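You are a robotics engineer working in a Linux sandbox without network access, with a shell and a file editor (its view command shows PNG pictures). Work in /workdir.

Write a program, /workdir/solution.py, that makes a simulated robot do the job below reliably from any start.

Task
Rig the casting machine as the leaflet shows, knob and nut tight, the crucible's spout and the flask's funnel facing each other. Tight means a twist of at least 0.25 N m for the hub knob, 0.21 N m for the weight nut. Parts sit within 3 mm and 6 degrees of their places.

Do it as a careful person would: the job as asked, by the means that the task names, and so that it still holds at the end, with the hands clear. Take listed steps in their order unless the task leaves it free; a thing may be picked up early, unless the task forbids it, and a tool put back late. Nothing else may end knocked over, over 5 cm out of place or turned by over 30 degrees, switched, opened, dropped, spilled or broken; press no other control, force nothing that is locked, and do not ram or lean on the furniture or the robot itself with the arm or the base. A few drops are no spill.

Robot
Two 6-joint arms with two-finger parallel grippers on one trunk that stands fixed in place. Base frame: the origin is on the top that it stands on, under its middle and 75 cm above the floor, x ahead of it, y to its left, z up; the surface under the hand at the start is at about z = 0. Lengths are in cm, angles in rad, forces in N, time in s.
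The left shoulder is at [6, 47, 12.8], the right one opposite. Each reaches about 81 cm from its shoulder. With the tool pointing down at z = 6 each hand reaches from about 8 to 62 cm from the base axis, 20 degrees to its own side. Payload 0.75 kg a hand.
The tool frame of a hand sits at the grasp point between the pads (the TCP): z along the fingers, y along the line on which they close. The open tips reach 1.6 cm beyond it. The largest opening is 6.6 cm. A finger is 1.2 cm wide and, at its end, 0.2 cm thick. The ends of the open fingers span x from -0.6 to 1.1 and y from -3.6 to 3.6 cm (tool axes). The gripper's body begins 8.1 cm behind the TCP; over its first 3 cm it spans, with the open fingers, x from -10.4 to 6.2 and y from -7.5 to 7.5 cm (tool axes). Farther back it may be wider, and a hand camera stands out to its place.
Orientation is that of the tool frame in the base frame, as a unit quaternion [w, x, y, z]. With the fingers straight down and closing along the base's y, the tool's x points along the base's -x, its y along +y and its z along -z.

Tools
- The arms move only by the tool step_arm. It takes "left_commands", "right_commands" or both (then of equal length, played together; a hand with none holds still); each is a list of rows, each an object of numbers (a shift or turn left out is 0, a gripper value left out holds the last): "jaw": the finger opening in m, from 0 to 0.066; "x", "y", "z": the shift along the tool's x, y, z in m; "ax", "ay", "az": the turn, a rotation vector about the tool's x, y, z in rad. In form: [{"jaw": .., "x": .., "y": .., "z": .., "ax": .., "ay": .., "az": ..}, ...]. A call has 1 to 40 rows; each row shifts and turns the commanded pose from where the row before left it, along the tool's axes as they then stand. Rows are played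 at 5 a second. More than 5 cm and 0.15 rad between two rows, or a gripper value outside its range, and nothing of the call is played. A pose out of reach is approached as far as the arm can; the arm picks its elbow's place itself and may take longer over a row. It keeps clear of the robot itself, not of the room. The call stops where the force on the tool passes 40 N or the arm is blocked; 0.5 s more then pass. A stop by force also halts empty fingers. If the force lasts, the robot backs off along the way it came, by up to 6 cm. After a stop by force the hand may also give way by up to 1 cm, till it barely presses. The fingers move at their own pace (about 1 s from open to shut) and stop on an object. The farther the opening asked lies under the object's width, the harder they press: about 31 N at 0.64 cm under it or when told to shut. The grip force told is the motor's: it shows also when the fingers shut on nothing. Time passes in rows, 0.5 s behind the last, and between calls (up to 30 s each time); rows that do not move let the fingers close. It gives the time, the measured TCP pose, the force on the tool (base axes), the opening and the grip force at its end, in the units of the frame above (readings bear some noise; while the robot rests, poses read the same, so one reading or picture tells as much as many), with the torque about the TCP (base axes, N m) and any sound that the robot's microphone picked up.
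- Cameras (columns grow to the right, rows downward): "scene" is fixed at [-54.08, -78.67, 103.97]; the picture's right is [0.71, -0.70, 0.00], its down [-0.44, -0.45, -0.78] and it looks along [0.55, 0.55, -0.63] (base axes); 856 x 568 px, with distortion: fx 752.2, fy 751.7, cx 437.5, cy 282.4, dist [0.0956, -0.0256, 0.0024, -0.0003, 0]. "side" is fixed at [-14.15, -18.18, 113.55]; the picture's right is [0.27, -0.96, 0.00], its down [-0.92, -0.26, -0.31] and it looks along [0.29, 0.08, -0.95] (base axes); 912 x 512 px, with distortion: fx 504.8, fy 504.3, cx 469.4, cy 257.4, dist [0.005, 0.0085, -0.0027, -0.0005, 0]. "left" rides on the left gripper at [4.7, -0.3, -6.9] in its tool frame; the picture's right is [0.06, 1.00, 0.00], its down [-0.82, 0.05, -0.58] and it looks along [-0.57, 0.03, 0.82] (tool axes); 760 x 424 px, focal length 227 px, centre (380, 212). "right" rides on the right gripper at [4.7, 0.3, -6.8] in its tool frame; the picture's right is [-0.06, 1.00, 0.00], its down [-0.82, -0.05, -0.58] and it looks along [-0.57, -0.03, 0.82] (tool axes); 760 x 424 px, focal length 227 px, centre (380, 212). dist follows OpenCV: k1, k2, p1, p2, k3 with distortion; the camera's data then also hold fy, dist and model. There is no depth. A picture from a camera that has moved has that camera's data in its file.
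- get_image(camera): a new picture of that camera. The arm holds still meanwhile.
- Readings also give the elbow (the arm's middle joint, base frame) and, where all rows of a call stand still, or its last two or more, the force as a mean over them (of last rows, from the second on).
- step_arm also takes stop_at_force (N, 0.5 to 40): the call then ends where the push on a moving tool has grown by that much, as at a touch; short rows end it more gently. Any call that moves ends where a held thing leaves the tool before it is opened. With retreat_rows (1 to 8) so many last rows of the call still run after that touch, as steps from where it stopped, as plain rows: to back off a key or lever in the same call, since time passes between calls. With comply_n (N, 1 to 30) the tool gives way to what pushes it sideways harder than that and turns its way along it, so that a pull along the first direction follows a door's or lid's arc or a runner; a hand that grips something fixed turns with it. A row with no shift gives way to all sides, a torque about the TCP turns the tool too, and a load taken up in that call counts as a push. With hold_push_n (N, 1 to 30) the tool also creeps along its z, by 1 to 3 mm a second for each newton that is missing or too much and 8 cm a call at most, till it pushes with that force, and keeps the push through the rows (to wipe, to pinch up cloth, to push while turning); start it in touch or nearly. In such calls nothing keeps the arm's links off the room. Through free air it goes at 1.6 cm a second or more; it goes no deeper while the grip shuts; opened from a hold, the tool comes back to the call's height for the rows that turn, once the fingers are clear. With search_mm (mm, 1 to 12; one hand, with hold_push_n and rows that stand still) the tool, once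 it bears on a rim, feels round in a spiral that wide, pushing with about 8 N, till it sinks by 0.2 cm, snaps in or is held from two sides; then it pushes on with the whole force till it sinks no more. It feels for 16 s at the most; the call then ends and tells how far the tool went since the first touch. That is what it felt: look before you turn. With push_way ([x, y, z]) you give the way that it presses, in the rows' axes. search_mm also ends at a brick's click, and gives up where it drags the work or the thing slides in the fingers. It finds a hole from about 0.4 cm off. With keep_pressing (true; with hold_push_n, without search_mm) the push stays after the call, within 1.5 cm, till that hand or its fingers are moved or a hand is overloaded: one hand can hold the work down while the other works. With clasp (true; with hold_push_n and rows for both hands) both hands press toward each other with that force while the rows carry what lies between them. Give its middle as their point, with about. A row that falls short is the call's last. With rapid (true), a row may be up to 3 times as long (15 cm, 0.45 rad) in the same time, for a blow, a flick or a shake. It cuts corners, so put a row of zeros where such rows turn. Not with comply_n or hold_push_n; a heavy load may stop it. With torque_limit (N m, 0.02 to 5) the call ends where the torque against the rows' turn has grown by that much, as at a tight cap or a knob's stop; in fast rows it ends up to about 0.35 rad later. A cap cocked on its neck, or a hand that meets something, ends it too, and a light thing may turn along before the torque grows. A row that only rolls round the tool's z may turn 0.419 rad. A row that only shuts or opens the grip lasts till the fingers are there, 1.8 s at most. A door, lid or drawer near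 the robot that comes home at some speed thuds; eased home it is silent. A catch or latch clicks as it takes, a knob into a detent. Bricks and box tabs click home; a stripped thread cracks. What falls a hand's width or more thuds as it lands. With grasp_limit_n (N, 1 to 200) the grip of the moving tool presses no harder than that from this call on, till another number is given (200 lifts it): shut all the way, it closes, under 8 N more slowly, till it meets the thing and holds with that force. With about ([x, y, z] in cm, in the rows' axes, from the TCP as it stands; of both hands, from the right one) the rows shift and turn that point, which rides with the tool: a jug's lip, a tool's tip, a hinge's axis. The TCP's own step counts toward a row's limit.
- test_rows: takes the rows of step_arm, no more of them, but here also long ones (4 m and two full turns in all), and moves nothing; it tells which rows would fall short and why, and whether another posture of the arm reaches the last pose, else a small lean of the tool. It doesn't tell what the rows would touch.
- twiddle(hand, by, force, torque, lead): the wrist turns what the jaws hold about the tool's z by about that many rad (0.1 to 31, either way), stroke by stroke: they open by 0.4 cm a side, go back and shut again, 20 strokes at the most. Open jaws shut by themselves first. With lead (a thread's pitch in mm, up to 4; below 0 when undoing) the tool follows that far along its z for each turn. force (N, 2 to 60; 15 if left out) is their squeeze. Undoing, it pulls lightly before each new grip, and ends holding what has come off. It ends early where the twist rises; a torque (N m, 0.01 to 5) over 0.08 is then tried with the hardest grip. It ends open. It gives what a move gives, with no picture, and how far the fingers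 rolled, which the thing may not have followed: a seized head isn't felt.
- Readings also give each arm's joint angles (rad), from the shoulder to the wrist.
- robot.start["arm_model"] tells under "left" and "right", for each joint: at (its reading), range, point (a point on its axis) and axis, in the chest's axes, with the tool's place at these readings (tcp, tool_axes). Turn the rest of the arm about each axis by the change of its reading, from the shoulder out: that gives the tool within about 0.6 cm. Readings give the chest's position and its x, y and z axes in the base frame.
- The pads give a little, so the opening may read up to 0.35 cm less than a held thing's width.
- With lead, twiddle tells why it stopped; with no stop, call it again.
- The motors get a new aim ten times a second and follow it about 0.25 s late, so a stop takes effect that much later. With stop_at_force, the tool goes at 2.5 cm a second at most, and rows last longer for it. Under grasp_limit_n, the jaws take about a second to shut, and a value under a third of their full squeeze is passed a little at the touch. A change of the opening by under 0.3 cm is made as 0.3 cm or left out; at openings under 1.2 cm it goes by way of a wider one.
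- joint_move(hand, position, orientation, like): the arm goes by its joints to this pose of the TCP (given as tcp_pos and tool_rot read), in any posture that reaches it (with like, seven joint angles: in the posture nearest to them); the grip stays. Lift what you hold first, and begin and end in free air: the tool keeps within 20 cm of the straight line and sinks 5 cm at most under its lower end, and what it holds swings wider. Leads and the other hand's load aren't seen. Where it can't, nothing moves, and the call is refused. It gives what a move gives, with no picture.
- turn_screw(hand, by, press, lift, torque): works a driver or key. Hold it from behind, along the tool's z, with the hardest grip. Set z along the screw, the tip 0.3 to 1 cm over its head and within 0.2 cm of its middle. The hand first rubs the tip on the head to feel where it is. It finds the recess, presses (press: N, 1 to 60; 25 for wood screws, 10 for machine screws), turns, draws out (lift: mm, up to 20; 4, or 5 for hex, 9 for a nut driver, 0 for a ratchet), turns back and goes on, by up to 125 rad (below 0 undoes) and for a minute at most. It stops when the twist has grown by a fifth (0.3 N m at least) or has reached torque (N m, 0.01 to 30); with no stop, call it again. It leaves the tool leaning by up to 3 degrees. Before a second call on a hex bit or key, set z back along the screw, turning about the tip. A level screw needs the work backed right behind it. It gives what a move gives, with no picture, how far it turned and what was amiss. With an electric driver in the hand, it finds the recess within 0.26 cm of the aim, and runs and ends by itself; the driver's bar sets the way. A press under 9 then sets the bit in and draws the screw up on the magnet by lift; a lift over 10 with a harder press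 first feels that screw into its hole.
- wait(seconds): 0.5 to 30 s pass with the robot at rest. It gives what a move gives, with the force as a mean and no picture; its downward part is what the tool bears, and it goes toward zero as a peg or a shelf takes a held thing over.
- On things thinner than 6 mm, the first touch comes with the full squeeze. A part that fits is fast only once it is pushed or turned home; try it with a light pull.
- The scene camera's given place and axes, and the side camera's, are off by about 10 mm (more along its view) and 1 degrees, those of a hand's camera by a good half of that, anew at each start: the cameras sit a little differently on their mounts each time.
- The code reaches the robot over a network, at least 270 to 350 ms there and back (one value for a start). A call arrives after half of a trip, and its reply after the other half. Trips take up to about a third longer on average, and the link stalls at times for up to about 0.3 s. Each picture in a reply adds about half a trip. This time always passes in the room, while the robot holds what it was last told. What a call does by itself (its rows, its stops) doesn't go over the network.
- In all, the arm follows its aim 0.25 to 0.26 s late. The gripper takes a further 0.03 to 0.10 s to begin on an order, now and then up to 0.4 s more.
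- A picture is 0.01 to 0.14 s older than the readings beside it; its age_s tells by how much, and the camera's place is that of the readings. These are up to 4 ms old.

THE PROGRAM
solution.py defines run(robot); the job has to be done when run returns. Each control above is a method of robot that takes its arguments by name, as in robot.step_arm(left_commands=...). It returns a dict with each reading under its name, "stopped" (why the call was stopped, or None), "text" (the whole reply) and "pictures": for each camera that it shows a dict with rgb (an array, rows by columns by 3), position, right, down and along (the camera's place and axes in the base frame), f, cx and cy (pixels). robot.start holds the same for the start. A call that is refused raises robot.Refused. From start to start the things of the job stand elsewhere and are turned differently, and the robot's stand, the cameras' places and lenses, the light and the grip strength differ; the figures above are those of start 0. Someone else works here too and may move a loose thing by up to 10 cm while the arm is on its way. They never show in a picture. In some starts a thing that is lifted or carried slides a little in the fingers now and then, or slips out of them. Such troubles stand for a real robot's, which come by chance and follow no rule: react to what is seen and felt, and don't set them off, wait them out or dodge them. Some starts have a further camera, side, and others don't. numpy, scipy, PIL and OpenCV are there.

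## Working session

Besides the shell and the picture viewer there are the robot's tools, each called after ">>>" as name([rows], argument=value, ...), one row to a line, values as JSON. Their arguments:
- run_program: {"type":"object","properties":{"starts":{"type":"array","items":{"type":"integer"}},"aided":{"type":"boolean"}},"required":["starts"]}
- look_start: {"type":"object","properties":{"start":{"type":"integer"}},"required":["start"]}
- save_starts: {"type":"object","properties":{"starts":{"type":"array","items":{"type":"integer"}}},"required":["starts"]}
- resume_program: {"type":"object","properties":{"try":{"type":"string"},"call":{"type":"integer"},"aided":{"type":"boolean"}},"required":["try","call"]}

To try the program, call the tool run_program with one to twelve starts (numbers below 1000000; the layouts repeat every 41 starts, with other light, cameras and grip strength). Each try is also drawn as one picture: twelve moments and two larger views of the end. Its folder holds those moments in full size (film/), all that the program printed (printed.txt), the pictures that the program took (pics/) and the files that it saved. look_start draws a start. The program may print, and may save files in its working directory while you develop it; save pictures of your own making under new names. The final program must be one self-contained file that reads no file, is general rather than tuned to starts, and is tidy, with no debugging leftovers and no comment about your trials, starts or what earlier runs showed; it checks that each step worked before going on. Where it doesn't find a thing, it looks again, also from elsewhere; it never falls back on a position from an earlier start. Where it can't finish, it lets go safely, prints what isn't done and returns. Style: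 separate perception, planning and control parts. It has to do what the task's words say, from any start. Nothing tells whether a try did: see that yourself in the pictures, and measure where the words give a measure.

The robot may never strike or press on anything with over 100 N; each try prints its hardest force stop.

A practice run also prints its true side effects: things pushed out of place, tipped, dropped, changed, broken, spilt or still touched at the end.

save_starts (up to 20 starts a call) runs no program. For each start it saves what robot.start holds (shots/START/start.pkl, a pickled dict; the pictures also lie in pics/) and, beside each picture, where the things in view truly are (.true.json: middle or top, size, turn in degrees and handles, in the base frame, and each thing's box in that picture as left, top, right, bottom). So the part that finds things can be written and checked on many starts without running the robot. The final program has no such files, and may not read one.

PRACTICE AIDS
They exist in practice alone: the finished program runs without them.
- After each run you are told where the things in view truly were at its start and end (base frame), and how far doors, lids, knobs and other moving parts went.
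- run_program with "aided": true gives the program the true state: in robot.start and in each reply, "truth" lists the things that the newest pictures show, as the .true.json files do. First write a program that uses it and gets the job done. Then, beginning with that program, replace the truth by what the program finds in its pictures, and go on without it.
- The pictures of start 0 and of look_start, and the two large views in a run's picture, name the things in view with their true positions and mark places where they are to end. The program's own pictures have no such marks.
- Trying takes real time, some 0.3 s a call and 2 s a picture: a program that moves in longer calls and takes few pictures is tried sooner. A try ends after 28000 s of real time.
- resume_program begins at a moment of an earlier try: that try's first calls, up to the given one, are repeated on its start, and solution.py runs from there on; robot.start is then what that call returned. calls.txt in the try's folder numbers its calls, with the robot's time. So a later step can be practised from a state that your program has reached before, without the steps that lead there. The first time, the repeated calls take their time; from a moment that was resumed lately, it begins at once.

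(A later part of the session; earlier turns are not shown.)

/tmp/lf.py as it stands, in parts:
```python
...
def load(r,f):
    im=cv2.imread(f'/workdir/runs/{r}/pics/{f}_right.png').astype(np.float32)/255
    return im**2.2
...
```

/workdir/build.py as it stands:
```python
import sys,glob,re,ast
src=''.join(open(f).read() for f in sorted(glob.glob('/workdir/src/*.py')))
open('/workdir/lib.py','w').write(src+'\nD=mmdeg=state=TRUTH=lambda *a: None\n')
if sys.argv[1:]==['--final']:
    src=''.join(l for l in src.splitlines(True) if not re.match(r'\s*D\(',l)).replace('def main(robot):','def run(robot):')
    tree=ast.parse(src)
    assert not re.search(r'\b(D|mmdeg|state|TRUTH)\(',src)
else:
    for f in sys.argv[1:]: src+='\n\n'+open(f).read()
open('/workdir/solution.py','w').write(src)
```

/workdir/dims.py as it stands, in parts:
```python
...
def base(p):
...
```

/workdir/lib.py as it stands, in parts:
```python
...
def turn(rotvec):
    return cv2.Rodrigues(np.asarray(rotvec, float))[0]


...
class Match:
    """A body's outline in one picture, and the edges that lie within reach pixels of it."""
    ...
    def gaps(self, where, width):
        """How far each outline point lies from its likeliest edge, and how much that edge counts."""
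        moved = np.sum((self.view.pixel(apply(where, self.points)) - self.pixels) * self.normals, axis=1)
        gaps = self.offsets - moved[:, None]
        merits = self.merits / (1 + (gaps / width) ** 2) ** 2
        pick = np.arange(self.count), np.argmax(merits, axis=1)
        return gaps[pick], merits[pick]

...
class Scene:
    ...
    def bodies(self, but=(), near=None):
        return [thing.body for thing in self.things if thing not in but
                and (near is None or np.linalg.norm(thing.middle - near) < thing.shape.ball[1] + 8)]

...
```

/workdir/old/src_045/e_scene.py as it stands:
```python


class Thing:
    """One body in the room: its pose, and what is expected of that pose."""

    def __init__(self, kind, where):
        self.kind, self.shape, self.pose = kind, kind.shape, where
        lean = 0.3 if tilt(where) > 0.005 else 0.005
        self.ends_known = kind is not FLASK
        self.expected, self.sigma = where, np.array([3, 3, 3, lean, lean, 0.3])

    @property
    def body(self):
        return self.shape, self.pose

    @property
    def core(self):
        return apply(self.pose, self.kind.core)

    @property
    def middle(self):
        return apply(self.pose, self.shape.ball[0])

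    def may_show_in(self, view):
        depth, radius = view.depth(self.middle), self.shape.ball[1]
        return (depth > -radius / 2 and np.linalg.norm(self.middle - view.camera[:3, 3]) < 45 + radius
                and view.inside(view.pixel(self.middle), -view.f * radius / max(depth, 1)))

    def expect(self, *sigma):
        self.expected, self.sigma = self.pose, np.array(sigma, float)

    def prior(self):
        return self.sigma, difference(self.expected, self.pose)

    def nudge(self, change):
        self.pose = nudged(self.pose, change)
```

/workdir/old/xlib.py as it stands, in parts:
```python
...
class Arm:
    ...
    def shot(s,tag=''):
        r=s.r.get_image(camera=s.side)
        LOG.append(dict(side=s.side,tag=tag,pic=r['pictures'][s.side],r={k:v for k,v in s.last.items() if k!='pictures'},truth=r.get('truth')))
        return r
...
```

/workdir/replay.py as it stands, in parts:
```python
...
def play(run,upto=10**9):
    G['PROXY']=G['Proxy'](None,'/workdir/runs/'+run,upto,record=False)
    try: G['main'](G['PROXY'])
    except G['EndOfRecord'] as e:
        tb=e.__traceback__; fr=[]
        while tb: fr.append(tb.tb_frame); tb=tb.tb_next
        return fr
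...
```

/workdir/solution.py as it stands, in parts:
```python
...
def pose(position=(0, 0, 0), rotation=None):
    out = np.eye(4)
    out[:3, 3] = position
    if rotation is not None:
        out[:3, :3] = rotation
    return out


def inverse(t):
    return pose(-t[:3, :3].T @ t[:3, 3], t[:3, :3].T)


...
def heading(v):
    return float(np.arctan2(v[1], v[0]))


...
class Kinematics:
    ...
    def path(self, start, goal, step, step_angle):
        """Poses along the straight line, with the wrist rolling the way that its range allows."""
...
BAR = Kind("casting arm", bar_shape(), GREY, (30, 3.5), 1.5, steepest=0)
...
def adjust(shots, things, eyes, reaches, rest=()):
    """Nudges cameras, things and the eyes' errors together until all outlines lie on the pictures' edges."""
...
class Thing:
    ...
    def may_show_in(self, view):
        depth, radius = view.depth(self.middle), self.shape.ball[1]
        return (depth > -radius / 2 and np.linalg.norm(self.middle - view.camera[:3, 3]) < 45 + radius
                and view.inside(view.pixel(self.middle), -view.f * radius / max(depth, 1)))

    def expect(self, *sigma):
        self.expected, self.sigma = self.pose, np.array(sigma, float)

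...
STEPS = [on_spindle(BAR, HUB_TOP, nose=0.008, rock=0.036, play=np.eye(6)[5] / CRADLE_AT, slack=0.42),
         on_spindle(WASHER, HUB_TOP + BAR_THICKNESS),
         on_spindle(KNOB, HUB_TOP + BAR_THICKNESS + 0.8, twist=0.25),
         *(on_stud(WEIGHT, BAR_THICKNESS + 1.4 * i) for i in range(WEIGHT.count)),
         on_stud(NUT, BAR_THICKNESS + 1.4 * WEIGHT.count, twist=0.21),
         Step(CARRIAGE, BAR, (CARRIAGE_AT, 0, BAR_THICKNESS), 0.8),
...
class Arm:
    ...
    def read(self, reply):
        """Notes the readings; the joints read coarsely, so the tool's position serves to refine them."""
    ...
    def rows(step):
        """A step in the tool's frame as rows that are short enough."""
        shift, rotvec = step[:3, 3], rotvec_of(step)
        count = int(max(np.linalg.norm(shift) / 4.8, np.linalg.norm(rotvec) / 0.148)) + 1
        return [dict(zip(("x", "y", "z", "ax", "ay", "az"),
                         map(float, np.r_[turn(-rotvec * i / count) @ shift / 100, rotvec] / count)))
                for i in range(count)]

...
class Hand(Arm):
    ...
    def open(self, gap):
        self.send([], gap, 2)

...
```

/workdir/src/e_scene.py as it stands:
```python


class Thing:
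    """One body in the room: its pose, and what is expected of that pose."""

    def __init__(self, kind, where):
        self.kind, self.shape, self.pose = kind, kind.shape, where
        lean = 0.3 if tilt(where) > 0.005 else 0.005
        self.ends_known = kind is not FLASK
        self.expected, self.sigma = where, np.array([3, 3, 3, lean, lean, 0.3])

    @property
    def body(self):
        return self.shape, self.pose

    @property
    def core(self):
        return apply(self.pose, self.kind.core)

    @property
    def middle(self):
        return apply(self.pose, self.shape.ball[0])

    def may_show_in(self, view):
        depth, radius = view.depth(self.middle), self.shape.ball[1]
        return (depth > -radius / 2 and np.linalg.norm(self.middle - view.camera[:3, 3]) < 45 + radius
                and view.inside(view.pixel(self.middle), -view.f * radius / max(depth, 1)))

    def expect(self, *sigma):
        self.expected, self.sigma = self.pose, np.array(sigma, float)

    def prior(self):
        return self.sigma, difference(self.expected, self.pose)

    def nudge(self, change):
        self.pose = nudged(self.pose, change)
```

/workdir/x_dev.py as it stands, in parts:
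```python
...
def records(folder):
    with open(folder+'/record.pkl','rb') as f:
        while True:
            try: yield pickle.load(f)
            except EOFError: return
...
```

```bash
cd /workdir && cat src/g_track.py; sed -n 138,226p src/l_plan.py; cat replay.py
```

```text
def slid_along(view, shape, fit, others):
    """A fit of a long thing, or a clearly better one that has it lie elsewhere along its own length."""
    guess = slide([view], shape, fit.pose, lattice((11, 0.3, 0.3), 0.15, fit.pose[:3, :3]), others)[0]
    other = fit_edges([view], shape, guess, [0.3] * 3 + [0.05] * 3, others, (5, 3, 2))
    return other if other.support > fit.support + 0.08 and evidence(other) > evidence(fit) else fit


def fit_loose(scene, thing, shot, reach):
    """Fits a thing that is known to within reach, and notes its pose if it is still there."""
    others = scene.bodies(but=[thing], near=thing.middle)
    lean = 0.1 if 0.02 < tilt(thing.pose) and abs(thing.pose[2, 2]) > 0.15 else 0.01
    guess = slide([shot], thing.shape, thing.pose, lattice((reach, reach, reach / 2), reach / 8), others)[0]
    fit = fit_edges([shot], thing.shape, guess, [reach / 2, reach / 2, reach / 4, lean, lean, 0.1], others, (5, 3, 2),
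                    prior=thing.pose, about=thing.core)
    judge_colour([shot], thing.kind, fit, others)
    D("  loose", thing.kind.name, "sup %.2f cov %.2f n %d" % (fit.support, fit.cover, fit.count), mmdeg(difference(fit.pose, thing.pose)))
    if fit.support < 0.45 or fit.cover < 0.4 or fit.count < 30:
        return False
    if thing.kind is BAR and slid_along(shot, thing.shape, fit, others) is not fit:
        return False
    if np.linalg.norm(difference(find_turn([shot], thing.kind, fit.pose, others), fit.pose)) > 0.25:
        return False
    thing.pose = fit.pose
    return True


def fit_held(scene, thing, shot, holds, known):
    """A held thing's pose in the tool's frame; it was at one of holds, but may have slid or swung between the pads.

    known tells whether that hold was itself found in a picture.
    """
    view, shape, pinch = shot.from_tool(), thing.shape, np.array([PAD, 0, 1.0])
    others = [(body, inverse(shot.tool) @ where) for body, where in scene.bodies([thing], near=shot.tool[:3, 3])]
    sigma, reaches = ([0.03] * 3 + [0.01] * 3, (3, 2)) if known else ([0.15, 0.08, 0.1, 0.02, 0.05, 0.03], (7, 4, 2))
    steady = max((fit_edges([view], shape, hold, sigma, others, reaches, about=pinch) for hold in holds), key=evidence)
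    swings = [pose(pinch, turn(angle * Y)) @ pose(-pinch) @ holds[-1] for angle in np.arange(-0.6, 0.61, 0.1)]
    trials = [slide([view], shape, guess, lattice((1.2, 0.1, 1.2), 0.08), others, min(steady.count / 2, 60)) for guess in swings]
    moved = max((fit_edges([view], shape, guess, [0.3, 0.05, 0.3, 0.02, 0.2, 0.03], others, (4, 3, 2), about=pinch)
                 for guess, _ in sorted(trials, key=lambda trial: -trial[1])[:3]), key=evidence)
    D("  held sup %.2f n %d" % (steady.support, steady.count), mmdeg(difference(steady.pose, holds[0])), "moved %.2f n %d" % (moved.support, moved.count), mmdeg(difference(moved.pose, holds[0])))
    doubt = 0.08 + 0.1 * min(np.linalg.norm(difference(moved.pose, steady.pose)[:3]) / 0.3, 1)
    fit = moved if evidence(moved) > evidence(steady) + doubt * steady.count + 3 else steady
    return slid_along(view, shape, fit, others) if thing.kind is BAR and fit.support < 0.7 else fit


def fit_machine(scene, shot, shaky=False):
    """Moves the machine to where this shot shows its base and arm, or else its other parts; tells whether it does.

    shaky tells that the casting arm may have moved on the hub; once the knob clamps it, it lies flat there.
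    """
    machine, bar, believed = [scene.base, *scene.mounted.values()], scene.mounted.get(STEPS[0]), shot.camera
    if any(step.twist for step in scene.mounted):
        bar.pose, shaky = STEPS[0].target(scene.base.pose, heading((inverse(scene.base.pose) @ bar.pose)[:3, 0])), False
    shot.sigma = np.array([0.2] * 3 + [0.005] * 3)
    for frame in (machine[:2], machine):
        for thing in frame:
            shift, lean = (1e-3, 1e-4) if thing is scene.base else (0.07, 0.025) if shaky and thing is bar else (0.01, 0.002)
            thing.expect(*[shift] * 3, *[lean] * 3)
        others = [thing for thing in scene.things if thing not in frame and thing.may_show_in(shot)]
        matches = adjust([shot], frame, [], (9, 5, 3, 2), others)
        count = max(sum(match.count for _, match in matches), 60)
        support = sum(match.support(thing.pose) * match.count for thing, match in matches) / count
        change, shot.camera = believed @ inverse(shot.camera), believed
        D("  machine %.2f" % support, [(m.count, round(m.support(t.pose), 2)) for t, m in matches], mmdeg(difference(change @ machine[0].pose, machine[0].pose)), mmdeg(difference(bar.pose, bar.expected)) if bar else "")
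        if support > 0.4:
            for thing in machine:
                thing.pose = change @ thing.pose
            return True
    return False


def fit_mounted(scene, thing, shots, place):
    """Fits a part that was let go at or over its place; tells whether it shows there.

    The parts on the spindle stand out little from what is under them, and cannot fall off, so a faint outline will do.
    """
    others = scene.bodies(but=[thing], near=thing.middle)
    guesses = [place, thing.pose, slide(shots, thing.shape, place, lattice((0.4, 0.4, 2), 0.08) + [0, 0, 1.5], others)[0],
               slide(shots, thing.shape, shifted(place, (thing.pose - place)[:3, 3]), lattice(1.0, 0.1), others)[0]]
    fits = [fit_edges(shots, thing.shape, guess, [0.15, 0.15, 0.15, 0.05, 0.05, 0.05], others, (5, 3, 2)) for guess in guesses]
    fit = max(fits, key=lambda found: found.support + 0.04 * (found is fits[0]))
    judge_colour(shots, thing.kind, fit, others)
    D("  mounted", thing.kind.name, "cov %.2f" % fit.cover, [("%.2f" % f.support, f.count, mmdeg(difference(f.pose, place))) for f in fits])
    captive = thing.kind in (BAR, WASHER, KNOB) and np.linalg.norm((fit.pose - place)[:3, 3]) < 0.3
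    if fit.support < (0.28 if captive else 0.47) or fit.cover < 0.3:
        return False
    thing.pose = find_turn(shots, CRUCIBLE, fit.pose, others) if thing.kind is CRUCIBLE else fit.pose
    return True


def find_funnel(scene, flask, shot):
    """Turns the flask's pose so that its funnel is at -x, if the shot shows either end; the other end is plain."""
    way = np.sign((shot.camera[:3, 3] - flask.core) @ flask.pose[:3, 0])
    spots = lattice((0, 1.9, 1.9), 0.15)
    spots = spots[np.linalg.norm(spots, axis=1) < 1.9]
    points = apply(flask.pose, spots + way * FLASK_END * X)
    shown = shot.inside(shot.pixel(points)) & ~shot.hidden(points, scene.bodies(but=[flask]))
    if shown.mean() < 0.7 or way * unit(shot.camera[:3, 3] - points.mean(axis=0)) @ flask.pose[:3, 0] < 0.35:
        return
    light, ramp = np.log(shot.light(shot.pixel(points[shown])[None])[0].mean(axis=1) + 0.005), spots[shown] + X
    roughness = np.std(light - ramp @ np.linalg.lstsq(ramp, light, rcond=None)[0])
    D("  funnel", way, "%.3f" % roughness, shown.mean())
    if not 0.1 < roughness < 0.15:
        flask.pose, flask.ends_known = flask.pose @ pose(rotation=turn(np.pi * Z * ((roughness > 0.15) == (way > 0)))), True


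def grasp_costs(kins, grip, tools, obstacles, rise, wanted=True):
    """How awkward it is for each arm to hold a part at the wanted tool poses, to let go and to lift it by rise."""
    stages = tools, backed(tools, grip.standoff), lifted(tools, rise)
    leeway = np.array([np.min([kin.leeway(stage) for stage in stages], axis=0) for kin in kins])
    costs = np.where(wanted & (leeway > 0.1) & (tools[..., 2, 2] < -np.cos(grip.flattest + 0.22)), shortfall(leeway, 2.0), UNFIT)
    chosen = costs.min(axis=0) < UNFIT
    if chosen.any():
        tips, body = (np.min([shape.clearance(stage[chosen], obstacles) for stage in stages], axis=0)
                      for shape in (finger_sweep(grip.width, grip.opening), HAND))
        costs[:, chosen] += (2 * shortfall(tips, 0.5) + 40 * shortfall(tips, 0.08)
                             + 2 * shortfall(body, 1.6) + 15 * shortfall(body, 0.5))
    return costs + 2 * np.arccos(np.clip(-tools[..., 2, 2], -1, 1)) ** 2


def by_turn(costs):
    """A table of grasp costs as it would be with the part turned by each of TURNS."""
    return np.array([np.roll(costs, -k, axis=2) for k in range(len(TURNS))])


def hidden_from(cameras, spots, bodies):
    """For each of the cameras, the share of the spots that the bodies hide from it."""
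    hidden = [[shape.hides(apply(inverse(where), spot), apply(inverse(where), cameras)) for shape, where in bodies]
              for spot in spots]
    return np.mean([np.any(by_body, axis=0) for by_body in hidden], axis=0)


def blindness(step, target, bodies):
    """For each way of holding, the share of a step's entry that the hand's camera cannot see.

    The stop rod's own head may hide it.
    """
    grip, hover = GRIPS[step.kind], lifted(target, step.entry + 0.6)
    tools = hover @ grip.poses
    lenses = (tools @ LENS)[..., :3]
    hidden = hidden_from(lenses.reshape(-1, 3), hover[:3, 3] + lattice((0.7, 0.7, 0), 0.7), bodies).reshape(lenses.shape[:2])
    sight = unit(hover[:3, 3] - lenses)
    if step.kind is ROD:
        hidden += 5 * shortfall(np.linalg.norm(sight - unit(apply(hover, grip.at) - lenses), axis=-1), 0.2)
    return np.where(np.sum(sight * tools[..., :3, 0], axis=-1) > 0.03, 2.0, hidden)


def mount_costs(kins, step, target, obstacles, bodies):
    """grasp_costs at a step's place, each way of holding taking the best of the turns at which the part fits there.

    Also gives that turn. The casting arm comes square to the pads by itself, however they were rolled.
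    """
    grip = GRIPS[step.kind]
    costs = grasp_costs(kins, grip, target @ grip.poses, obstacles, step.entry + 2.0, step.ways)
    costs += (abs(np.sign(PITCHES)) + 4 * PITCHES ** 2)[:, None] + 12 * blindness(step, target, bodies)
    if step.twist:
        costs += np.array([0.3 * shortfall(kin.wrist_angles(target @ grip.poses)[1], 0) for kin in kins])
    if step.kind is BAR:
        costs = costs[:, UNROLLED]
    stride = max(1, round(step.period / TURNS[1]))
    options = by_turn(costs)[::stride]
    return options.min(axis=0), TURNS[::stride][options.argmin(axis=0)]


class Move:
    """One carry: an arm takes a thing in one way (lean, turn), and mounts it at an angle or sets it down at a spot."""

    def __init__(self, cost, thing, choice, angle=None, spot=None):
        self.cost, self.thing, self.choice, self.angle, self.spot = cost, thing, choice, angle, spot
        self.arm, self.way = choice[0], choice[1:]


def cheapest(moves):
    return min(moves, key=lambda move: move.cost)


class Planner:
    """Chooses which arm carries which part where.

    It keeps the setbacks that ways of taking a part have met, how often parts were set down, and the spots where that failed.
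    """

    RELAY = 4.0

    def __init__(self, scene):
        self.scene, self.setbacks, self.relays, self.shunned = scene, {}, collections.Counter(), []

    @property
    def kins(self):
        return [eye.kin for eye in self.scene.eyes]

    def pending(self, kind=None):
        return [step for step in STEPS if step not in self.scene.mounted and kind in (None, step.kind)]
# ./py replay.py RUN [upto] : runs solution.py offline on a record
import sys
src=open('/workdir/solution.py').read()
G={'__name__':'sol'}; exec(compile(src,'solution.py','exec'),G)
def play(run,upto=10**9):
    G['PROXY']=G['Proxy'](None,'/workdir/runs/'+run,upto,record=False)
    try: G['main'](G['PROXY'])
    except G['EndOfRecord'] as e:
        tb=e.__traceback__; fr=[]
        while tb: fr.append(tb.tb_frame); tb=tb.tb_next
        return fr
if __name__=='__main__': play(sys.argv[1],*map(int,sys.argv[2:]))
```

```bash
cd /workdir && python3 build.py x_dev.py && cp solution.py dev.py && python3 build.py --final && sed -i 's#/workdir/solution.py#/workdir/dev.py#' replay.py && grep -n "solution.py" srv.py; cat > /tmp/ys.py <<'E'
import sys,io,copy,numpy as np
sys.path.insert(0,'/workdir')
import replay
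G=replay.G
globals().update({k:G[k] for k in ('adjust','Thing','STEPS','inverse','heading','BAR','Match','carried','records')})
G['LOGF']=io.StringIO()
fm=G['fit_machine']; rows=[]
def rel(a,b): return np.degrees(heading((inverse(a)@b)[:3,0]))
def spy(scene,shot,shaky=False):
    ok=fm(scene,shot,shaky)
    bar=[t for t in scene.things if t.kind is BAR]
    if ok and bar and abs((inverse(scene.base.pose)@bar[0].pose)[2,3]-6.2)<0.25 and np.linalg.norm((bar[0].pose-scene.base.pose)[:2,3])<0.5:
        bar=bar[0]; held=STEPS[0] not in scene.mounted
        s=copy.copy(shot); b=copy.copy(scene.base); r=copy.copy(bar)
        s.blockers=[x for x in shot.blockers if x[0] is not bar.shape]
        s.sigma=np.array([.3]*3+[.03]*3); b.expect(*[1e-3]*3,*[1e-4]*3); r.expect(.03,.03,.05,.02,.02,.05)
        m=adjust([s],[b,r],[],(5,3,2),[t for t in scene.things if t is not bar and t is not scene.base and t.may_show_in(shot)])
        rows.append((G['PROXY'].n,'H' if held else 'M',rel(scene.base.pose,bar.pose),rel(b.pose,r.pose),[x.count for _,x in m],np.degrees(heading(scene.base.pose[:3,0]))+90))
    if STEPS[2] in scene.mounted or len(rows)>11: raise G['EndOfRecord']()
    return ok
G['fit_machine']=spy
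for run in sys.argv[1:]:
    rows.clear(); replay.play(run)
    c=w=None
    for n,r in enumerate(records('runs/'+run)):
        for t in (r[2] if n else r).get('truth') or []:
            if 'cradle' in t['name']: c=t['centre']
            if 'nut' in t['name'] and 'weight' in t['name']: w=t['centre']
    print(run,'true end %.1f'%np.degrees((c[0]-w[0])/25.7),'base %.1f'%(rows[0][5] if rows else 0),' '.join('%s%.1f/%.1f'%x[1:4] for x in rows),flush=True)
E
(./py /tmp/ys.py 050_start168 050_start166 050_start160 050_start161 047_start151 047_start153 > /tmp/y1.txt 2>&1 & ./py /tmp/ys.py 045_start145 045_start148 045_start150 044_start140 040_start109 039_start102 > /tmp/y2.txt 2>&1; wait); cat /tmp/y1.txt /tmp/y2.txt | cut -c1-250
```

```text
4:G={'__name__':'sol'}; exec(compile(open('/workdir/runs/%s/solution.py'%run).read(),'solution.py','exec'),G)
050_start168 true end 0.9 base 0.2 H0.2/0.3 H0.4/0.7 M0.4/0.6 M0.5/1.2 M0.5/1.3 M0.6/1.1 M0.7/1.2 M0.8/1.0 M0.8/1.0 M0.8/0.9 M0.9/0.9 M0.9/1.1
050_start166 true end -0.7 base -0.1 H0.4/0.4 H-0.1/-0.1 H-0.1/-0.2 M-0.2/-0.6 M-0.2/-0.8 M-0.2/-0.2 M-0.1/-0.5 M-0.1/0.4 M0.1/-0.6 M0.1/-0.0 M-1.1/-1.5 M-1.0/-0.1
050_start160 true end 0.0 base -0.4 H0.0/0.1 H0.1/0.1 M0.1/0.1 M0.0/0.0 M0.0/0.1 M0.1/0.2 M0.1/0.1 M0.1/0.2 M0.2/0.2 M0.1/-0.1 M0.1/-0.4 M0.0/-0.4
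050_start161 true end 0.0 base 0.2 H-0.0/0.6 H0.1/0.3 M0.4/0.7 M0.4/0.7 M0.5/0.7 M0.6/0.8 M0.6/0.7 M0.6/0.7 M0.7/0.7 M0.7/0.4 M0.6/0.5 M0.7/0.4
047_start151 true end 0.0 base 0.1 H0.0/0.0 H0.1/0.1 M0.1/0.3 M0.2/0.3 M0.2/0.3 M0.3/0.3 M0.3/0.3 M0.2/0.3 M0.3/0.3 M0.3/0.4 M0.4/0.4 M0.3/0.3
047_start153 true end -0.2 base 0.0 H-0.1/-0.2 H-0.0/0.1 H-0.1/-0.2 M-0.1/-0.0 M-0.1/0.0 M-0.0/0.1 M-0.0/0.0 M-0.0/-0.0 M-0.0/0.0 M-0.0/-0.1 M0.0/0.1 M-0.0/-0.2
Trouble: the left arm was held up (stopped in row 7 (left hand): the held thing left the tool; the commanded pose is now the measured one)
Trouble: the left arm was held up (stopped in row 4 (left hand): the force on the tool passed its limit at 46 N (the readings are from after the stop); the commanded pose is now the measured one)
REPLAY MISMATCH 183 get_image step_arm
045_start145 true end 2.0 base -0.3 H0.2/0.2 H0.3/0.4 M0.4/1.0 M0.5/1.1 M0.5/1.0 M0.6/0.9 M0.7/0.9 M0.4/0.0 M0.1/-0.1
045_start148 true end 1.1 base 1.2 H0.6/0.7 H0.1/0.1 H0.2/0.6 M0.3/1.2 M0.3/1.2 M0.3/1.3 M0.3/1.3 M0.3/0.2 M0.3/0.4 M0.2/0.5 M0.2/1.3 M0.3/1.3
045_start150 true end 1.6 base 1.2 H0.6/0.5 H0.3/0.3 H0.2/0.9 M1.1/1.1 M1.1/1.8 M1.1/1.0 M1.1/1.9 M1.1/1.8 M1.2/1.9 M1.2/2.0 M1.1/1.2 M1.1/1.1
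044_start140 true end -0.9 base -1.1 H-0.3/-0.1 H-0.3/-0.8 M-0.7/-0.8 M-0.7/-0.8 M-0.7/-1.0 M-0.7/-0.5 M-0.8/-0.3 M-0.7/-0.4 M-0.7/-0.7 M-0.7/-0.6 M-0.6/-0.4 M-0.6/-0.4
REPLAY MISMATCH 171 step_arm get_image
040_start109 true end 1.1 base 1.5 H0.9/0.9 H-0.0/0.0 H-0.1/0.1 M0.1/1.2 M0.2/1.0 M0.2/1.1 M0.3/0.9 M0.2/1.3 M1.0/0.9
Trouble: 'right'
Not mounted: casting arm, washer, hub knob, weight, weight, weight, weight nut, carriage, cradle, flask, crucible, stop rod
039_start102 true end 1.3 base 0.0 
```

```bash
cd /workdir && grep -n "def find_base" -A26 src/f_find.py; grep -n "def refine" -A16 src/f_find.py; grep -n "def find_turn" -A22 src/f_find.py; grep -n "def viewpoints" -A24 src/l_plan.py
```

```text
217:    def find_base(self, shots):
218-        """Finds the base in each shot by itself, and learns the arms' errors from that; gives the shots that show it."""
219-        fits = {}
220-        for shot in shots:
221-            for spot, yaw in Plan([shot], []).patches(BASE, [2.0], 2):
222-                fit = examine([shot], BASE, spot, yaw, [0])
223-                if fit.support > 0.5 and fit.cover > 0.4 and fit.count > 200:
224-                    fits[shot] = fit
225-                    break
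226-        agreeing = [[shot for shot in fits if np.all(abs(difference(fits[shot].pose, fit.pose)) < [7, 7, 7, 0.25, 0.25, 0.25])]
227-                    for fit in fits.values()]
228-        showing = max(agreeing, key=len, default=[])
229-        if showing:
230-            first = fits[showing[0]].pose
231-            self.base = Thing(BASE, pose(first[:3, 3] * [1, 1, 0], turn(heading(first[:3, 0]) * Z)))
232-            self.base.sigma = np.array([9, 9, 0.01, 1e-3, 1e-3, 1])
233-            self.things = [self.base]
234-            for shot in showing:
235-                shot.camera = self.base.pose @ inverse(fits[shot].pose) @ shot.camera
236-            adjust(showing, self.things, self.eyes, (2, 2))
237-            for shot in set(shots) - set(showing):
238-                shot.camera = shot.eye.camera(shot.q)
239-        return showing
240-
241-    def find_top(self, shots):
242-        """Finds how far the table top goes; a wall stands along its far edge."""
243-        bare = cv2.morphologyEx((Plan(shots, []).share(BARE, 0) > 0.5).astype(np.uint8), cv2.MORPH_OPEN, np.ones((7, 7)))
302:    def refine(self, shots):
303-        """Fits the things, the cameras and the arms' errors to all the shots together."""
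304-        adjust(shots, self.things, self.eyes, (6, 4, 3))
305-        for i, thing in enumerate(self.things):
306-            if thing is not self.base:
307-                views, others = best_views(shots, thing.core, 6), self.bodies(but=[thing])
308-                fit = fit_edges(views, thing.shape, thing.pose, LOOSE, others, (3, 2))
309-                self.things[i] = Thing(thing.kind, settle(views, thing.kind, fit, others).pose)
310-        adjust(shots, self.things, self.eyes, (2, 2))
311-
312-    def leaning(self, shots, kind, fit, spot, tilts):
313-        """The better of a fit and one that has the thing lean by one of the tilts; both are noted as glimpses."""
314-        tilts = [lean for lean in tilts if lean < kind.steepest]
315-        other = examine(shots, kind, spot, 0, tilts, self.bodies(near=spot)) if tilts else fit
316-        self.glimpses[kind] += [(seen.support * seen.cover, apply(seen.pose, kind.core)) for seen in (fit, other)]
317-        return other if plausibility(kind, other) > plausibility(kind, fit) + 0.02 and self.credible(kind, other) else fit
318-
110:def find_turn(shots, kind, where, others):
111-    """A thing's pose, turned about its axis to where its telltale shows best, if it has one."""
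112-    if not kind.telltale:
113-        return where
114-    feature, count = kind.telltale
115-    guesses = [where @ pose(rotation=turn(angle * Z)) for angle in np.arange(count) * kind.period / count]
116-    sigma = [1e-3] * 5 + [0.1 if count > 2 else 1e-3]
117-    fits = [fit_edges(shots, feature, guess, sigma, [*others, (kind.shape, guess)], (4, 2)) for guess in guesses]
118-    D("  turn", [round(evidence(f)) for f in fits])
119-    return max(fits, key=lambda fit: evidence(fit) + 3 * (fit is fits[0])).pose
120-
121-
122-def settle(shots, kind, fit, others):
123-    """The fit with its colour judged, or one that has the thing lie flat if that is about as good."""
124-    where = fit.pose
125-    if kind is FLASK:
126-        where = fit.pose = pose(where[:3, 3], turn(swing(where[:3, 2], Z - where[2, 0] * where[:3, 0])) @ where[:3, :3])
127-    if fit.count and tilt(where) < 0.5 and kind is not BASE:
128-        top = pose([0, 0, kind.shape.hulls[0][:, 2].max() * (kind is not FLASK)])
129-        guess = nudged(where @ top, np.r_[0, 0, 0, swing(where[:3, 2], Z)]) @ inverse(top)
130-        flat = fit_edges(shots, kind.shape, guess, FLAT, others, (4, 3, 2))
131-        fit = flat if flat.support > fit.support - 0.05 else fit
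132-    if fit.support > 0.5:
432:def viewpoints(eye, point, obstacles, bodies, toward=None):
433-    """Tool poses from which the hand camera sees a point from nearby and past the bodies, the best first.
434-
435-    With toward they see either end of a flask that lies that way, at a slant.
436-    """
437-    ahead = (7, 10) if toward is not None else (-1, 4)
438-    stands = np.array([tool_pose([-by, side, up], 0) for by in ahead for side in (-8, 0, 8) for up in (7, 11, 16)])
439-    tools = np.zeros((0, 4, 4))
440-    for nod in (0, 0.5, 0.9):
441-        if len(tools) < 30:
442-            more = np.concatenate([pose(point, turn(yaw * Z) @ turn(nod * Y)) @ stands for yaw in TURNS])
443-            tools = np.concatenate([tools, more[eye.kin.leeway(more) > 0.5]])
444-    if not len(tools):
445-        return []
446-    room = np.min([shape.clearance(tools, obstacles) for shape in (HAND, finger_sweep(0.0, 7.0))], axis=0)
447-    cameras = (tools @ eye.mount)[:, :3, 3]
448-    seen = np.einsum("ni,nij->nj", unit(point - cameras), tools[:, :3, :3])
449-    behind_fingers = (np.arctan2(-seen[:, 0], seen[:, 2]) > 0.4) & (abs(seen[:, 1]) > 0.1)
450-    useful = (room > 2.5) & ~behind_fingers
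451-    costs = 0.1 * np.linalg.norm(cameras - point, axis=1)
452-    if toward is None:
453-        costs += 2 * hidden_from(cameras, [point], bodies)
454-    else:
455-        slant = unit(cameras - point) @ toward
456-        ends = [hidden_from(cameras, point + way * FLASK_END * toward + [-1.2 * Z, Z], bodies) for way in (1, -1)]
```

```bash
cd /workdir && cat > /tmp/yb.py <<'E'
import sys,io,copy,numpy as np
sys.path.insert(0,'/workdir')
import replay
G=replay.G
globals().update({k:G[k] for k in ('adjust','Thing','STEPS','inverse','heading','BAR','Match','carried','records','pose','turn','Z')})
G['LOGF']=io.StringIO()
sv=G['Job'].survey; rf=G['Scene'].refine; fb=G['Scene'].find_base
yaw=lambda s:'%.1f'%(np.degrees(heading(s.base.pose[:3,0]))+90)
out=[]
def find_base(self,shots):
    r=fb(self,shots); out.append('found '+yaw(self)); return r
def refine(self,shots):
    rf(self,shots); out.append('ref '+yaw(self))
def survey(self):
    sv(self); s=self.scene; b=s.base
    others=s.bodies([b]); prof=[]
    for a in np.arange(-3,3.1,.5):
        w=pose(b.pose[:3,3],turn(np.radians(a-float(yaw(s)))*Z)@b.pose[:3,:3])
        ms=[m for m in (Match(sh,b.shape,w,others,2) for sh in s.survey) if m]
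        prof.append(sum(m.gaps(w,0.8)[1].sum()-0.35*m.count for m in ms))
    out.append(np.round(np.array(prof)-max(prof)).astype(int)); raise G['EndOfRecord']()
G['Job'].survey=survey; G['Scene'].refine=refine; G['Scene'].find_base=find_base
for run in sys.argv[1:]:
    out.clear(); replay.play(run); print(run,*out,flush=True)
E
(./py /tmp/yb.py 050_start168 050_start166 050_start160 050_start161  > /tmp/y1.txt 2>&1 & ./py /tmp/yb.py 045_start148 045_start150 044_start140 040_start109 > /tmp/y2.txt 2>&1; wait); cat /tmp/y1.txt /tmp/y2.txt | cut -c1-250
```

```text
050_start168 found -0.3 ref -0.2 [-255 -237 -209 -165  -99  -13    0  -75 -152 -203 -243 -265 -270]
050_start166 found 0.2 ref 0.1 [-247 -243 -229 -202 -154  -72    0  -35  -91 -157 -220 -244 -255]
050_start160 found -0.3 ref -0.4 [-229 -214 -188 -135  -61    0  -26  -98 -172 -222 -254 -266 -256]
050_start161 found 0.3 ref 0.4 [-255 -253 -242 -223 -184 -109  -30    0  -64 -149 -208 -230 -258]
045_start148 found 0.8 ref 0.5 [-247 -245 -233 -209 -174 -127  -52    0  -51 -124 -185 -220 -239]
045_start150 found 0.5 ref 0.7 [-244 -267 -253 -234 -198 -137  -70    0  -10  -82 -167 -214 -236]
044_start140 found -0.3 ref -0.6 ref -0.6 [-233 -212 -171 -106  -27    0  -43 -106 -162 -215 -242 -249 -235]
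040_start109 found 0.3 ref 0.6 [-285 -287 -281 -251 -211 -157  -68    0  -38 -124 -192 -245 -276]
```

```bash
cd /workdir && cat > /tmp/yc.py <<'E'
import sys,io,copy,numpy as np
run=sys.argv[1]
G={'__name__':'sol'}; exec(compile(open('/workdir/runs/%s/solution.py'%run).read(),'solution.py','exec'),G)
globals().update({k:G[k] for k in ('STEPS','inverse','heading','BAR','records')})
G['LOGF']=io.StringIO(); G['print']=lambda *a,**k:None
yaw=lambda p:np.degrees(heading(p[:3,0]))+90
S={}; sv=G['Job'].survey; lg=G['Hand'].let_go; cf=G['Job'].confirm
def survey(self): sv(self); S['survey']=yaw(self.scene.base.pose)
def let_go(self):
    if self.load.kind is BAR: S['held']=yaw(self.load.pose); S['base']=yaw(self.scene.base.pose); S['arm']=self.side; 
    lg(self)
def confirm(self,step,thing,shots=()):
    ok=cf(self,step,thing,shots)
    if ok and thing.kind is BAR: S['rel']=yaw(thing.pose); S['n']=G['PROXY'].n; raise G['EndOfRecord']()
    return ok
G['Job'].survey=survey; G['Hand'].let_go=let_go; G['Job'].confirm=confirm
G['PROXY']=G['Proxy'](None,'/workdir/runs/'+run,10**9,record=False)
try: G['main'](G['PROXY'])
except G['EndOfRecord']: pass
c=w=None; ty=[]
for n,r in enumerate(records('runs/'+run)):
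    for t in (r[2] if n else r).get('truth') or []:
        if 'cradle' in t['name']: c=t['centre']
        if t['name']=='weight nut': w=t['centre']
        if t['name']=='casting arm' and n<=S['n']: ty.append(t['yaw']+90)
s=S['survey']
print(run,S['arm'],'drift %.2f held %.2f released %.2f true %d end %.2f'%(S['base']-s,S['held']-s,S['rel']-s,ty[-1],np.degrees((c[0]-w[0])/25.7)),flush=True)
E
ls -d runs/04[1-57]_* runs/050_* | sed 's#runs/##' | grep -v "start123\|045_start151" | timeout 575 xargs -P2 -n1 ./py /tmp/yc.py > /tmp/y1.txt 2>&1; cat /tmp/y1.txt | cut -c1-150
```

```text
041_start114 left drift -0.31 held -0.25 released -0.28 true 0 end -0.45
041_start113 right drift -0.48 held -0.18 released -0.14 true 0 end 0.22
041_start115 right drift -0.16 held 0.11 released 0.17 true 0 end 0.22
041_start116 left drift -0.02 held -0.17 released -0.29 true 0 end -0.45
041_start117 right drift -0.64 held -0.50 released -0.16 true 0 end -0.22
041_start118 left drift -0.33 held -0.32 released -0.35 true 0 end -0.22
041_start120 left drift -0.27 held -0.40 released -0.68 true 0 end -0.22
041_start119 right drift -0.09 held 0.10 released -0.08 true 0 end 0.00
042_start124 right drift -0.59 held -0.38 released -0.44 true 0 end -0.22
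042_start121 left drift -0.63 held -0.51 released -0.45 true 0 end -0.22
042_start125 left drift -0.37 held -0.33 released -0.22 true 0 end 0.00
042_start126 right drift -0.21 held -0.16 released -0.24 true 0 end 0.00
042_start127 right drift -0.37 held -0.51 released -0.71 true 0 end -0.45
042_start128 left drift -0.32 held -0.36 released -0.35 true 0 end -0.45
042_start129 left drift -0.35 held -0.62 released -0.64 true -1 end -0.45
043_start130 right drift -0.39 held -0.19 released -0.55 true 0 end -0.22
043_start131 right drift -0.35 held -0.42 released -0.34 true 0 end -0.22
043_start132 right drift -0.09 held -0.25 released -0.15 true 0 end -0.22
043_start133 left drift -0.22 held -0.25 released -0.31 true 0 end -0.67
043_start134 right drift 0.41 held 0.43 released 0.38 true 0 end 0.22
043_start135 left drift -0.31 held -0.15 released 0.13 true 0 end 0.00
043_start136 left drift -0.41 held -0.47 released -0.44 true 0 end -0.22
044_start137 right drift -0.21 held -0.43 released -0.38 true 0 end -0.45
044_start139 left drift -0.11 held -0.33 released -0.34 true 0 end -0.45
044_start138 right drift -0.36 held -0.22 released -0.17 true 0 end -0.22
044_start141 left drift -0.25 held -0.21 released -0.23 true 0 end -0.22
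044_start140 left drift -0.45 held -0.76 released -1.05 true -1 end -0.89
044_start142 left drift -0.64 held -0.67 released -0.72 true 0 end -0.45
```

```bash
cd /workdir && sed -n 257,268p src/l_plan.py; sed -n 296,430p src/l_plan.py; cat src/e_scene.py | head -5; grep -n "def loose" -A4 src/f_find.py; grep -n "def obstacles" -A12 src/f_find.py; grep -n "def watch" -A16 src/f_find.py; grep -n "PATIENCE =\|PATIENCE," src/*.py
```

```text
    def guided(self, step, where):
        """Whether a part at where has entered a step's place, and only has to go home."""
        off = self.offset(step, where)
        return (np.hypot(*off[:2]) < 0.3 + step.short / 2 and -0.3 < off[2] < step.entry - 0.1
                and np.hypot(*off[3:5]) < 0.15 and abs(off[5]) < (0.6 if step.kind is BAR else 0.12))

    def seated(self, step, where):
        off = self.offset(step, where)
        return np.linalg.norm(off[:3]) < step.slack and np.linalg.norm(off[3:]) < step.skew

    def rise(self, thing):
        """How far a thing has to be lifted to be free."""
        """Makes the ways of taking a thing that are like a failed one dearer."""
        likeness = np.outer(np.exp(-np.hypot(PITCHES - PITCHES[move.way[0]], ROLLS - ROLLS[move.way[0]]) / 0.3),
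                            np.exp(-abs(wrap(TURNS - TURNS[move.way[1]])) / 0.5))
        setbacks = self.setbacks.setdefault(move.thing.kind, np.zeros((len(self.kins), *likeness.shape)))
        setbacks[move.arm] += (3 + 0.15 * move.cost) * likeness

    def pick_costs(self, thing, gone=(), more=()):
        """grasp_costs where a thing lies, with some other things gone and more bodies there."""
        grip, gone = GRIPS[thing.kind], [thing, *gone]
        tools = thing.pose @ grip.poses
        costs = grasp_costs(self.kins, grip, tools, self.scene.obstacles(gone, more), self.rise(thing), grip.costs < UNFIT)
        over = [apply(other.pose, other.shape.skin) for other in self.scene.loose() if other not in gone]
        over += [apply(where, shape.skin) for shape, where in more] + [[-9 * Z]]
        lift = thing.shape.clearance(np.array([lifted(thing.pose, by) for by in (1, 2, 3)]), cKDTree(np.vstack(over))).min()
        outlook = unit((tools @ LENS)[..., :3] - apply(thing.pose, grip.at))[..., 2]
        tips = np.array([(x, way * grip.opening / 2, 1.6, 1) for x in (-0.15, 0.9) for way in (-1, 1)])
        height = (tools @ tips.T)[..., 2, :].min(axis=-1) - thing.pose[2, 3] - thing.shape.lowest(thing.pose[:3, :3])
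        return (costs + grip.costs + self.setbacks.get(thing.kind, 0) + 15 * (lift < -0.25) + 15 * shortfall(outlook, 0.55)
                + 40 * shortfall(height, 0.05))

    def mount_costs(self, step, thing):
        """mount_costs for a thing as they will be when its step comes."""
        future = self.future(step)
        earlier = [other for other in self.scene.loose() if other is thing or self.order(other) < STEPS.index(step)]
        obstacles, bodies = self.scene.obstacles(earlier, future), self.scene.bodies(earlier) + future
        return mount_costs(self.kins, step, self.target(step), obstacles, bodies)

    def order(self, thing):
        """The number of the last step that may take a thing."""
        return max(i for i, step in enumerate(STEPS) if step.kind is thing.kind)

    def choose(self, step):
        """The next carry on the way to a step."""
        moves = []
        for thing in self.scene.loose(step.kind):
            picks, (mounts, angles) = self.pick_costs(thing), self.mount_costs(step, thing)
            if self.guided(step, thing.pose):
                angle = self.turn_at(step, thing.pose, step.period)
                choice = least(picks + UNFIT * ~step.ways + mounts * (step.kind is BAR))
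                return Move(picks[choice], thing, choice, angle=angle)
            choice = least(picks + mounts)
            moves.append(Move((picks + mounts)[choice], thing, choice, angle=angles[choice]))
            if moves[-1].cost > picks.min() + mounts.min() + self.RELAY:
                moves.append(self.relay(thing, picks, mounts))
        return step is STEPS[0] and self.rescue() or self.unblocked(cheapest(moves))

    def rescue(self):
        """A carry that takes a part from where the rigged machine would stand in the hand's way, if there is one."""
        for thing in self.scene.loose():
            earlier = [other for other in self.scene.loose() if self.order(other) < self.order(thing)]
            then = self.pick_costs(thing, earlier, self.future(STEPS[self.order(thing)])).min()
            if then > self.RELAY and then > self.pick_costs(thing, earlier).min() + self.RELAY:
                move = self.unblocked(self.aside(thing))
                D("  rescue", thing.kind.name, "%.1f %.1f" % (then, move.cost), move.thing.kind.name)
                if move.cost < then:
                    return move
        return None

    def unblocked(self, move, depth=2):
        """A move, or one that first takes away a part that hinders it."""
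        thing, moves = move.thing, [move]
        near = [other for other in self.scene.loose() if other is not thing
                and np.linalg.norm(other.middle - thing.middle) < other.shape.ball[1] + thing.shape.ball[1] + 8]
        if depth and move.cost > self.RELAY and near:
            hindered, free = self.pick_costs(thing).min(), self.pick_costs(thing, near).min()
            for other in near if hindered > free + self.RELAY else ():
                gain = max(hindered - self.pick_costs(thing, [other]).min(),
                           0.5 * (self.pick_costs(thing, set(near) - {other}).min() - free))
                if gain > self.RELAY:
                    moves.append(self.unblocked(self.aside(other, away=[thing.core]), depth - 1))
                    moves[-1].cost += move.cost - gain
        return cheapest(moves)

    def aside(self, thing, picks=None, away=()):
        """The best carry of a thing to a free spot, from where it can be mounted later, and far away from some points."""
        mounts = self.mount_costs(self.pending(thing.kind)[0], thing)[0]
        return self.relay(thing, self.pick_costs(thing) if picks is None else picks, mounts - mounts.min(), away)

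    def resting_place(self, arm, thing, hold):
        """A free spot for what an arm holds."""
        picks = np.full((len(self.kins), *GRIPS[thing.kind].costs.shape), UNFIT)
        picks[arm][GRIPS[thing.kind].nearest(hold)] = 0
        return self.aside(thing, picks).spot

    def spots(self, thing, obstacles, arms, away):
        """Free spots on the table for a thing, within reach of the given arms; the handiest first."""
        top = cv2.erode(self.scene.top.astype(np.uint8), np.ones((25, 25))) > 0
        spots = np.pad(Plan.SPOTS[::5, ::5][top[::5, ::5]], ((0, 0), (0, 1)))
        room = cKDTree(obstacles.data[:, :2]).query(spots[:, :2])[0] - thing.kind.patch[1] / 2
        tools = np.array([[tool_pose(spot + 5 * Z, heading(spot - kin.shoulder)) for spot in spots] for kin in self.kins])
        leeway = np.min([self.kins[arm].leeway(tools[arm]) for arm in arms], axis=0)
        costs = (shortfall(room, 7) + 10 * shortfall(room, 2.5) + 2 * shortfall(leeway, 4) + 0.3 * shortfall(spots[:, 0], 18)
                 + 0.02 * np.linalg.norm(spots - thing.core, axis=1)
                 + sum(shortfall(np.linalg.norm(spots - spot, axis=1), 12) for spot in self.shunned)
                 + sum(shortfall(np.linalg.norm(spots - point, axis=1), 25) for point in away))
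        for _ in range(6):
            yield spots[np.argmin(costs)]
            costs[np.linalg.norm(spots - spots[np.argmin(costs)], axis=1) < 5] = np.inf

    def relay(self, thing, picks, onward, away=()):
        """The best carry to a free spot, given the costs of the picks here and of what follows a pick there."""
        grip, obstacles, moves = GRIPS[thing.kind], self.scene.obstacles([thing], self.future()), []
        level = pose(-grip.at * [1, 1, 0] - thing.shape.lowest(np.eye(3)) * Z)
        toll = self.RELAY + 2 * (self.relays[thing.kind] // thing.kind.count) ** 2 + 60 * shortfall(grip.sway, 0.4)
        leans = np.any(picks < picks.min() + 3, axis=(0, 2)) | np.any(onward < onward.min() + 3, axis=(0, 2))
        for spot in self.spots(thing, obstacles, {least(picks)[0], least(onward)[0]}, away):
            places = np.array([pose(spot, turn(angle * Z)) @ level for angle in TURNS])
            there = by_turn(grasp_costs(self.kins, grip, places[0] @ grip.poses, obstacles, 3.0, leans[:, None]))
            room = thing.shape.clearance(lifted(places, 1.5), obstacles)
            first, second = picks + there, (there + onward).min(axis=(1, 2, 3)) + 20 * shortfall(room, 1.4)
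            k = np.argmin(first.min(axis=(1, 2, 3)) + second)
            moves.append(Move(first[k].min() + second[k] + toll, thing, least(first[k]), spot=places[k]))
        return cheapest(moves + list(self.rightings(thing, picks, obstacles, away)))

    def rightings(self, thing, picks, obstacles, away):
        """Carries that put a toppled thing on a free spot.

        It is left near enough upright to fall so, or else handily turned, on its side or still on its head.
        """
        grip = GRIPS[thing.kind]
        uprighting = abs(PITCHES) < grip.flattest + grip.sway
        tilts = np.select([uprighting, abs(PITCHES) < 3], [abs(PITCHES) - grip.flattest, np.pi / 2], np.pi)
        for lean in np.flatnonzero(grip.steep & (picks.min(axis=(0, 2)) < UNFIT)):
            (arm, way), pitch, left = least(picks[:, lean]), PITCHES[lean], tilts[lean]
            rotation = turn(np.sign(pitch) * -left * Y) @ turn(-TURNS[way] * Z)
            level = pose(-rotation @ grip.at * [1, 1, 0] - thing.shape.lowest(rotation) * Z, rotation)
            spot = next(self.spots(thing, obstacles, [arm], away))
            places = np.array([pose(spot, turn(angle * Z)) @ level for angle in TURNS])
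            there = grasp_costs(self.kins, grip, places @ grip.poses[lean, way], obstacles, 3.0)[arm]
            if not uprighting[lean]:
                onward = places[:, None] @ grip.poses[tilts < left, way]
                there += grasp_costs(self.kins, grip, onward, obstacles, 3.0).min(axis=(0, 2))
            cost = picks[arm, lean, way] + there.min() + self.RELAY * (2 + 2 * left)
            yield Move(cost, thing, (arm, lean, way), spot=places[there.argmin()])



class Thing:
    """One body in the room: its pose, and what is expected of that pose."""

197:    def loose(self, kind=None):
198-        return [thing for thing in self.things[1:] if kind in (None, thing.kind) and thing not in self.mounted.values()]
199-
200-    def bodies(self, but=(), near=None):
201-        return [thing.body for thing in self.things if thing not in but
207:    def obstacles(self, but=(), more=()):
208-        """Points on the wall and on everything that stands on the table, but for some things and with more bodies."""
209-        beside = cv2.erode(self.heights, np.ones((3, 3)))
210-        points = [self.wall, np.c_[Plan.SPOTS[self.heights > 0], self.heights[self.heights > 0]]]
211-        for z in np.arange(0.5, CARD_HEIGHT, 1.0):
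212-            side = (self.heights > z) & (beside < z)
213-            points.append(np.c_[Plan.SPOTS[side], np.full(side.sum(), z)])
214-        points += [apply(where, shape.skin) for shape, where in self.bodies(but) + list(more)]
215-        return cKDTree(np.vstack(points))
216-
217-    def find_base(self, shots):
218-        """Finds the base in each shot by itself, and learns the arms' errors from that; gives the shots that show it."""
219-        fits = {}
267:    def watch(self, shot):
268-        """Frees the spots not seen so far at which a shot shows the bare table."""
269-        if self.unseen.any():
270-            spots = np.pad(Plan.SPOTS[self.unseen], ((0, 0), (0, 1)), constant_values=0.3)
271-            spots = spots[shot.look_up(~grown((shot.colours & BARE) == 0, 6, 6), spots)]
272-            self.heights[Plan.cells(spots)], self.unseen[Plan.cells(spots)] = 0, False
273-
274-    def find_parts(self, shots, kinds, likely, unlikely, within=True, levels=(), hunches=()):
275-        """Adds the things of these kinds that the shots show, and gives them; notes those that they only seem to show.
276-
277-        Each is sought at the hunches (place, turn), and on the table or at the levels. It is tried
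278-        upright and at the likely tilts; at the unlikely ones only where that fails.
279-        """
280-        before = len(self.things)
281-        for kind in kinds:
282-            doubtful, wanted = [], kind.count - len(self.all_of(kind))
283-            plan = Plan(shots, [thing for thing in self.things if not levels or thing.kind.colour == kind.colour])
src/r_job.py:10:PATIENCE = 12
```

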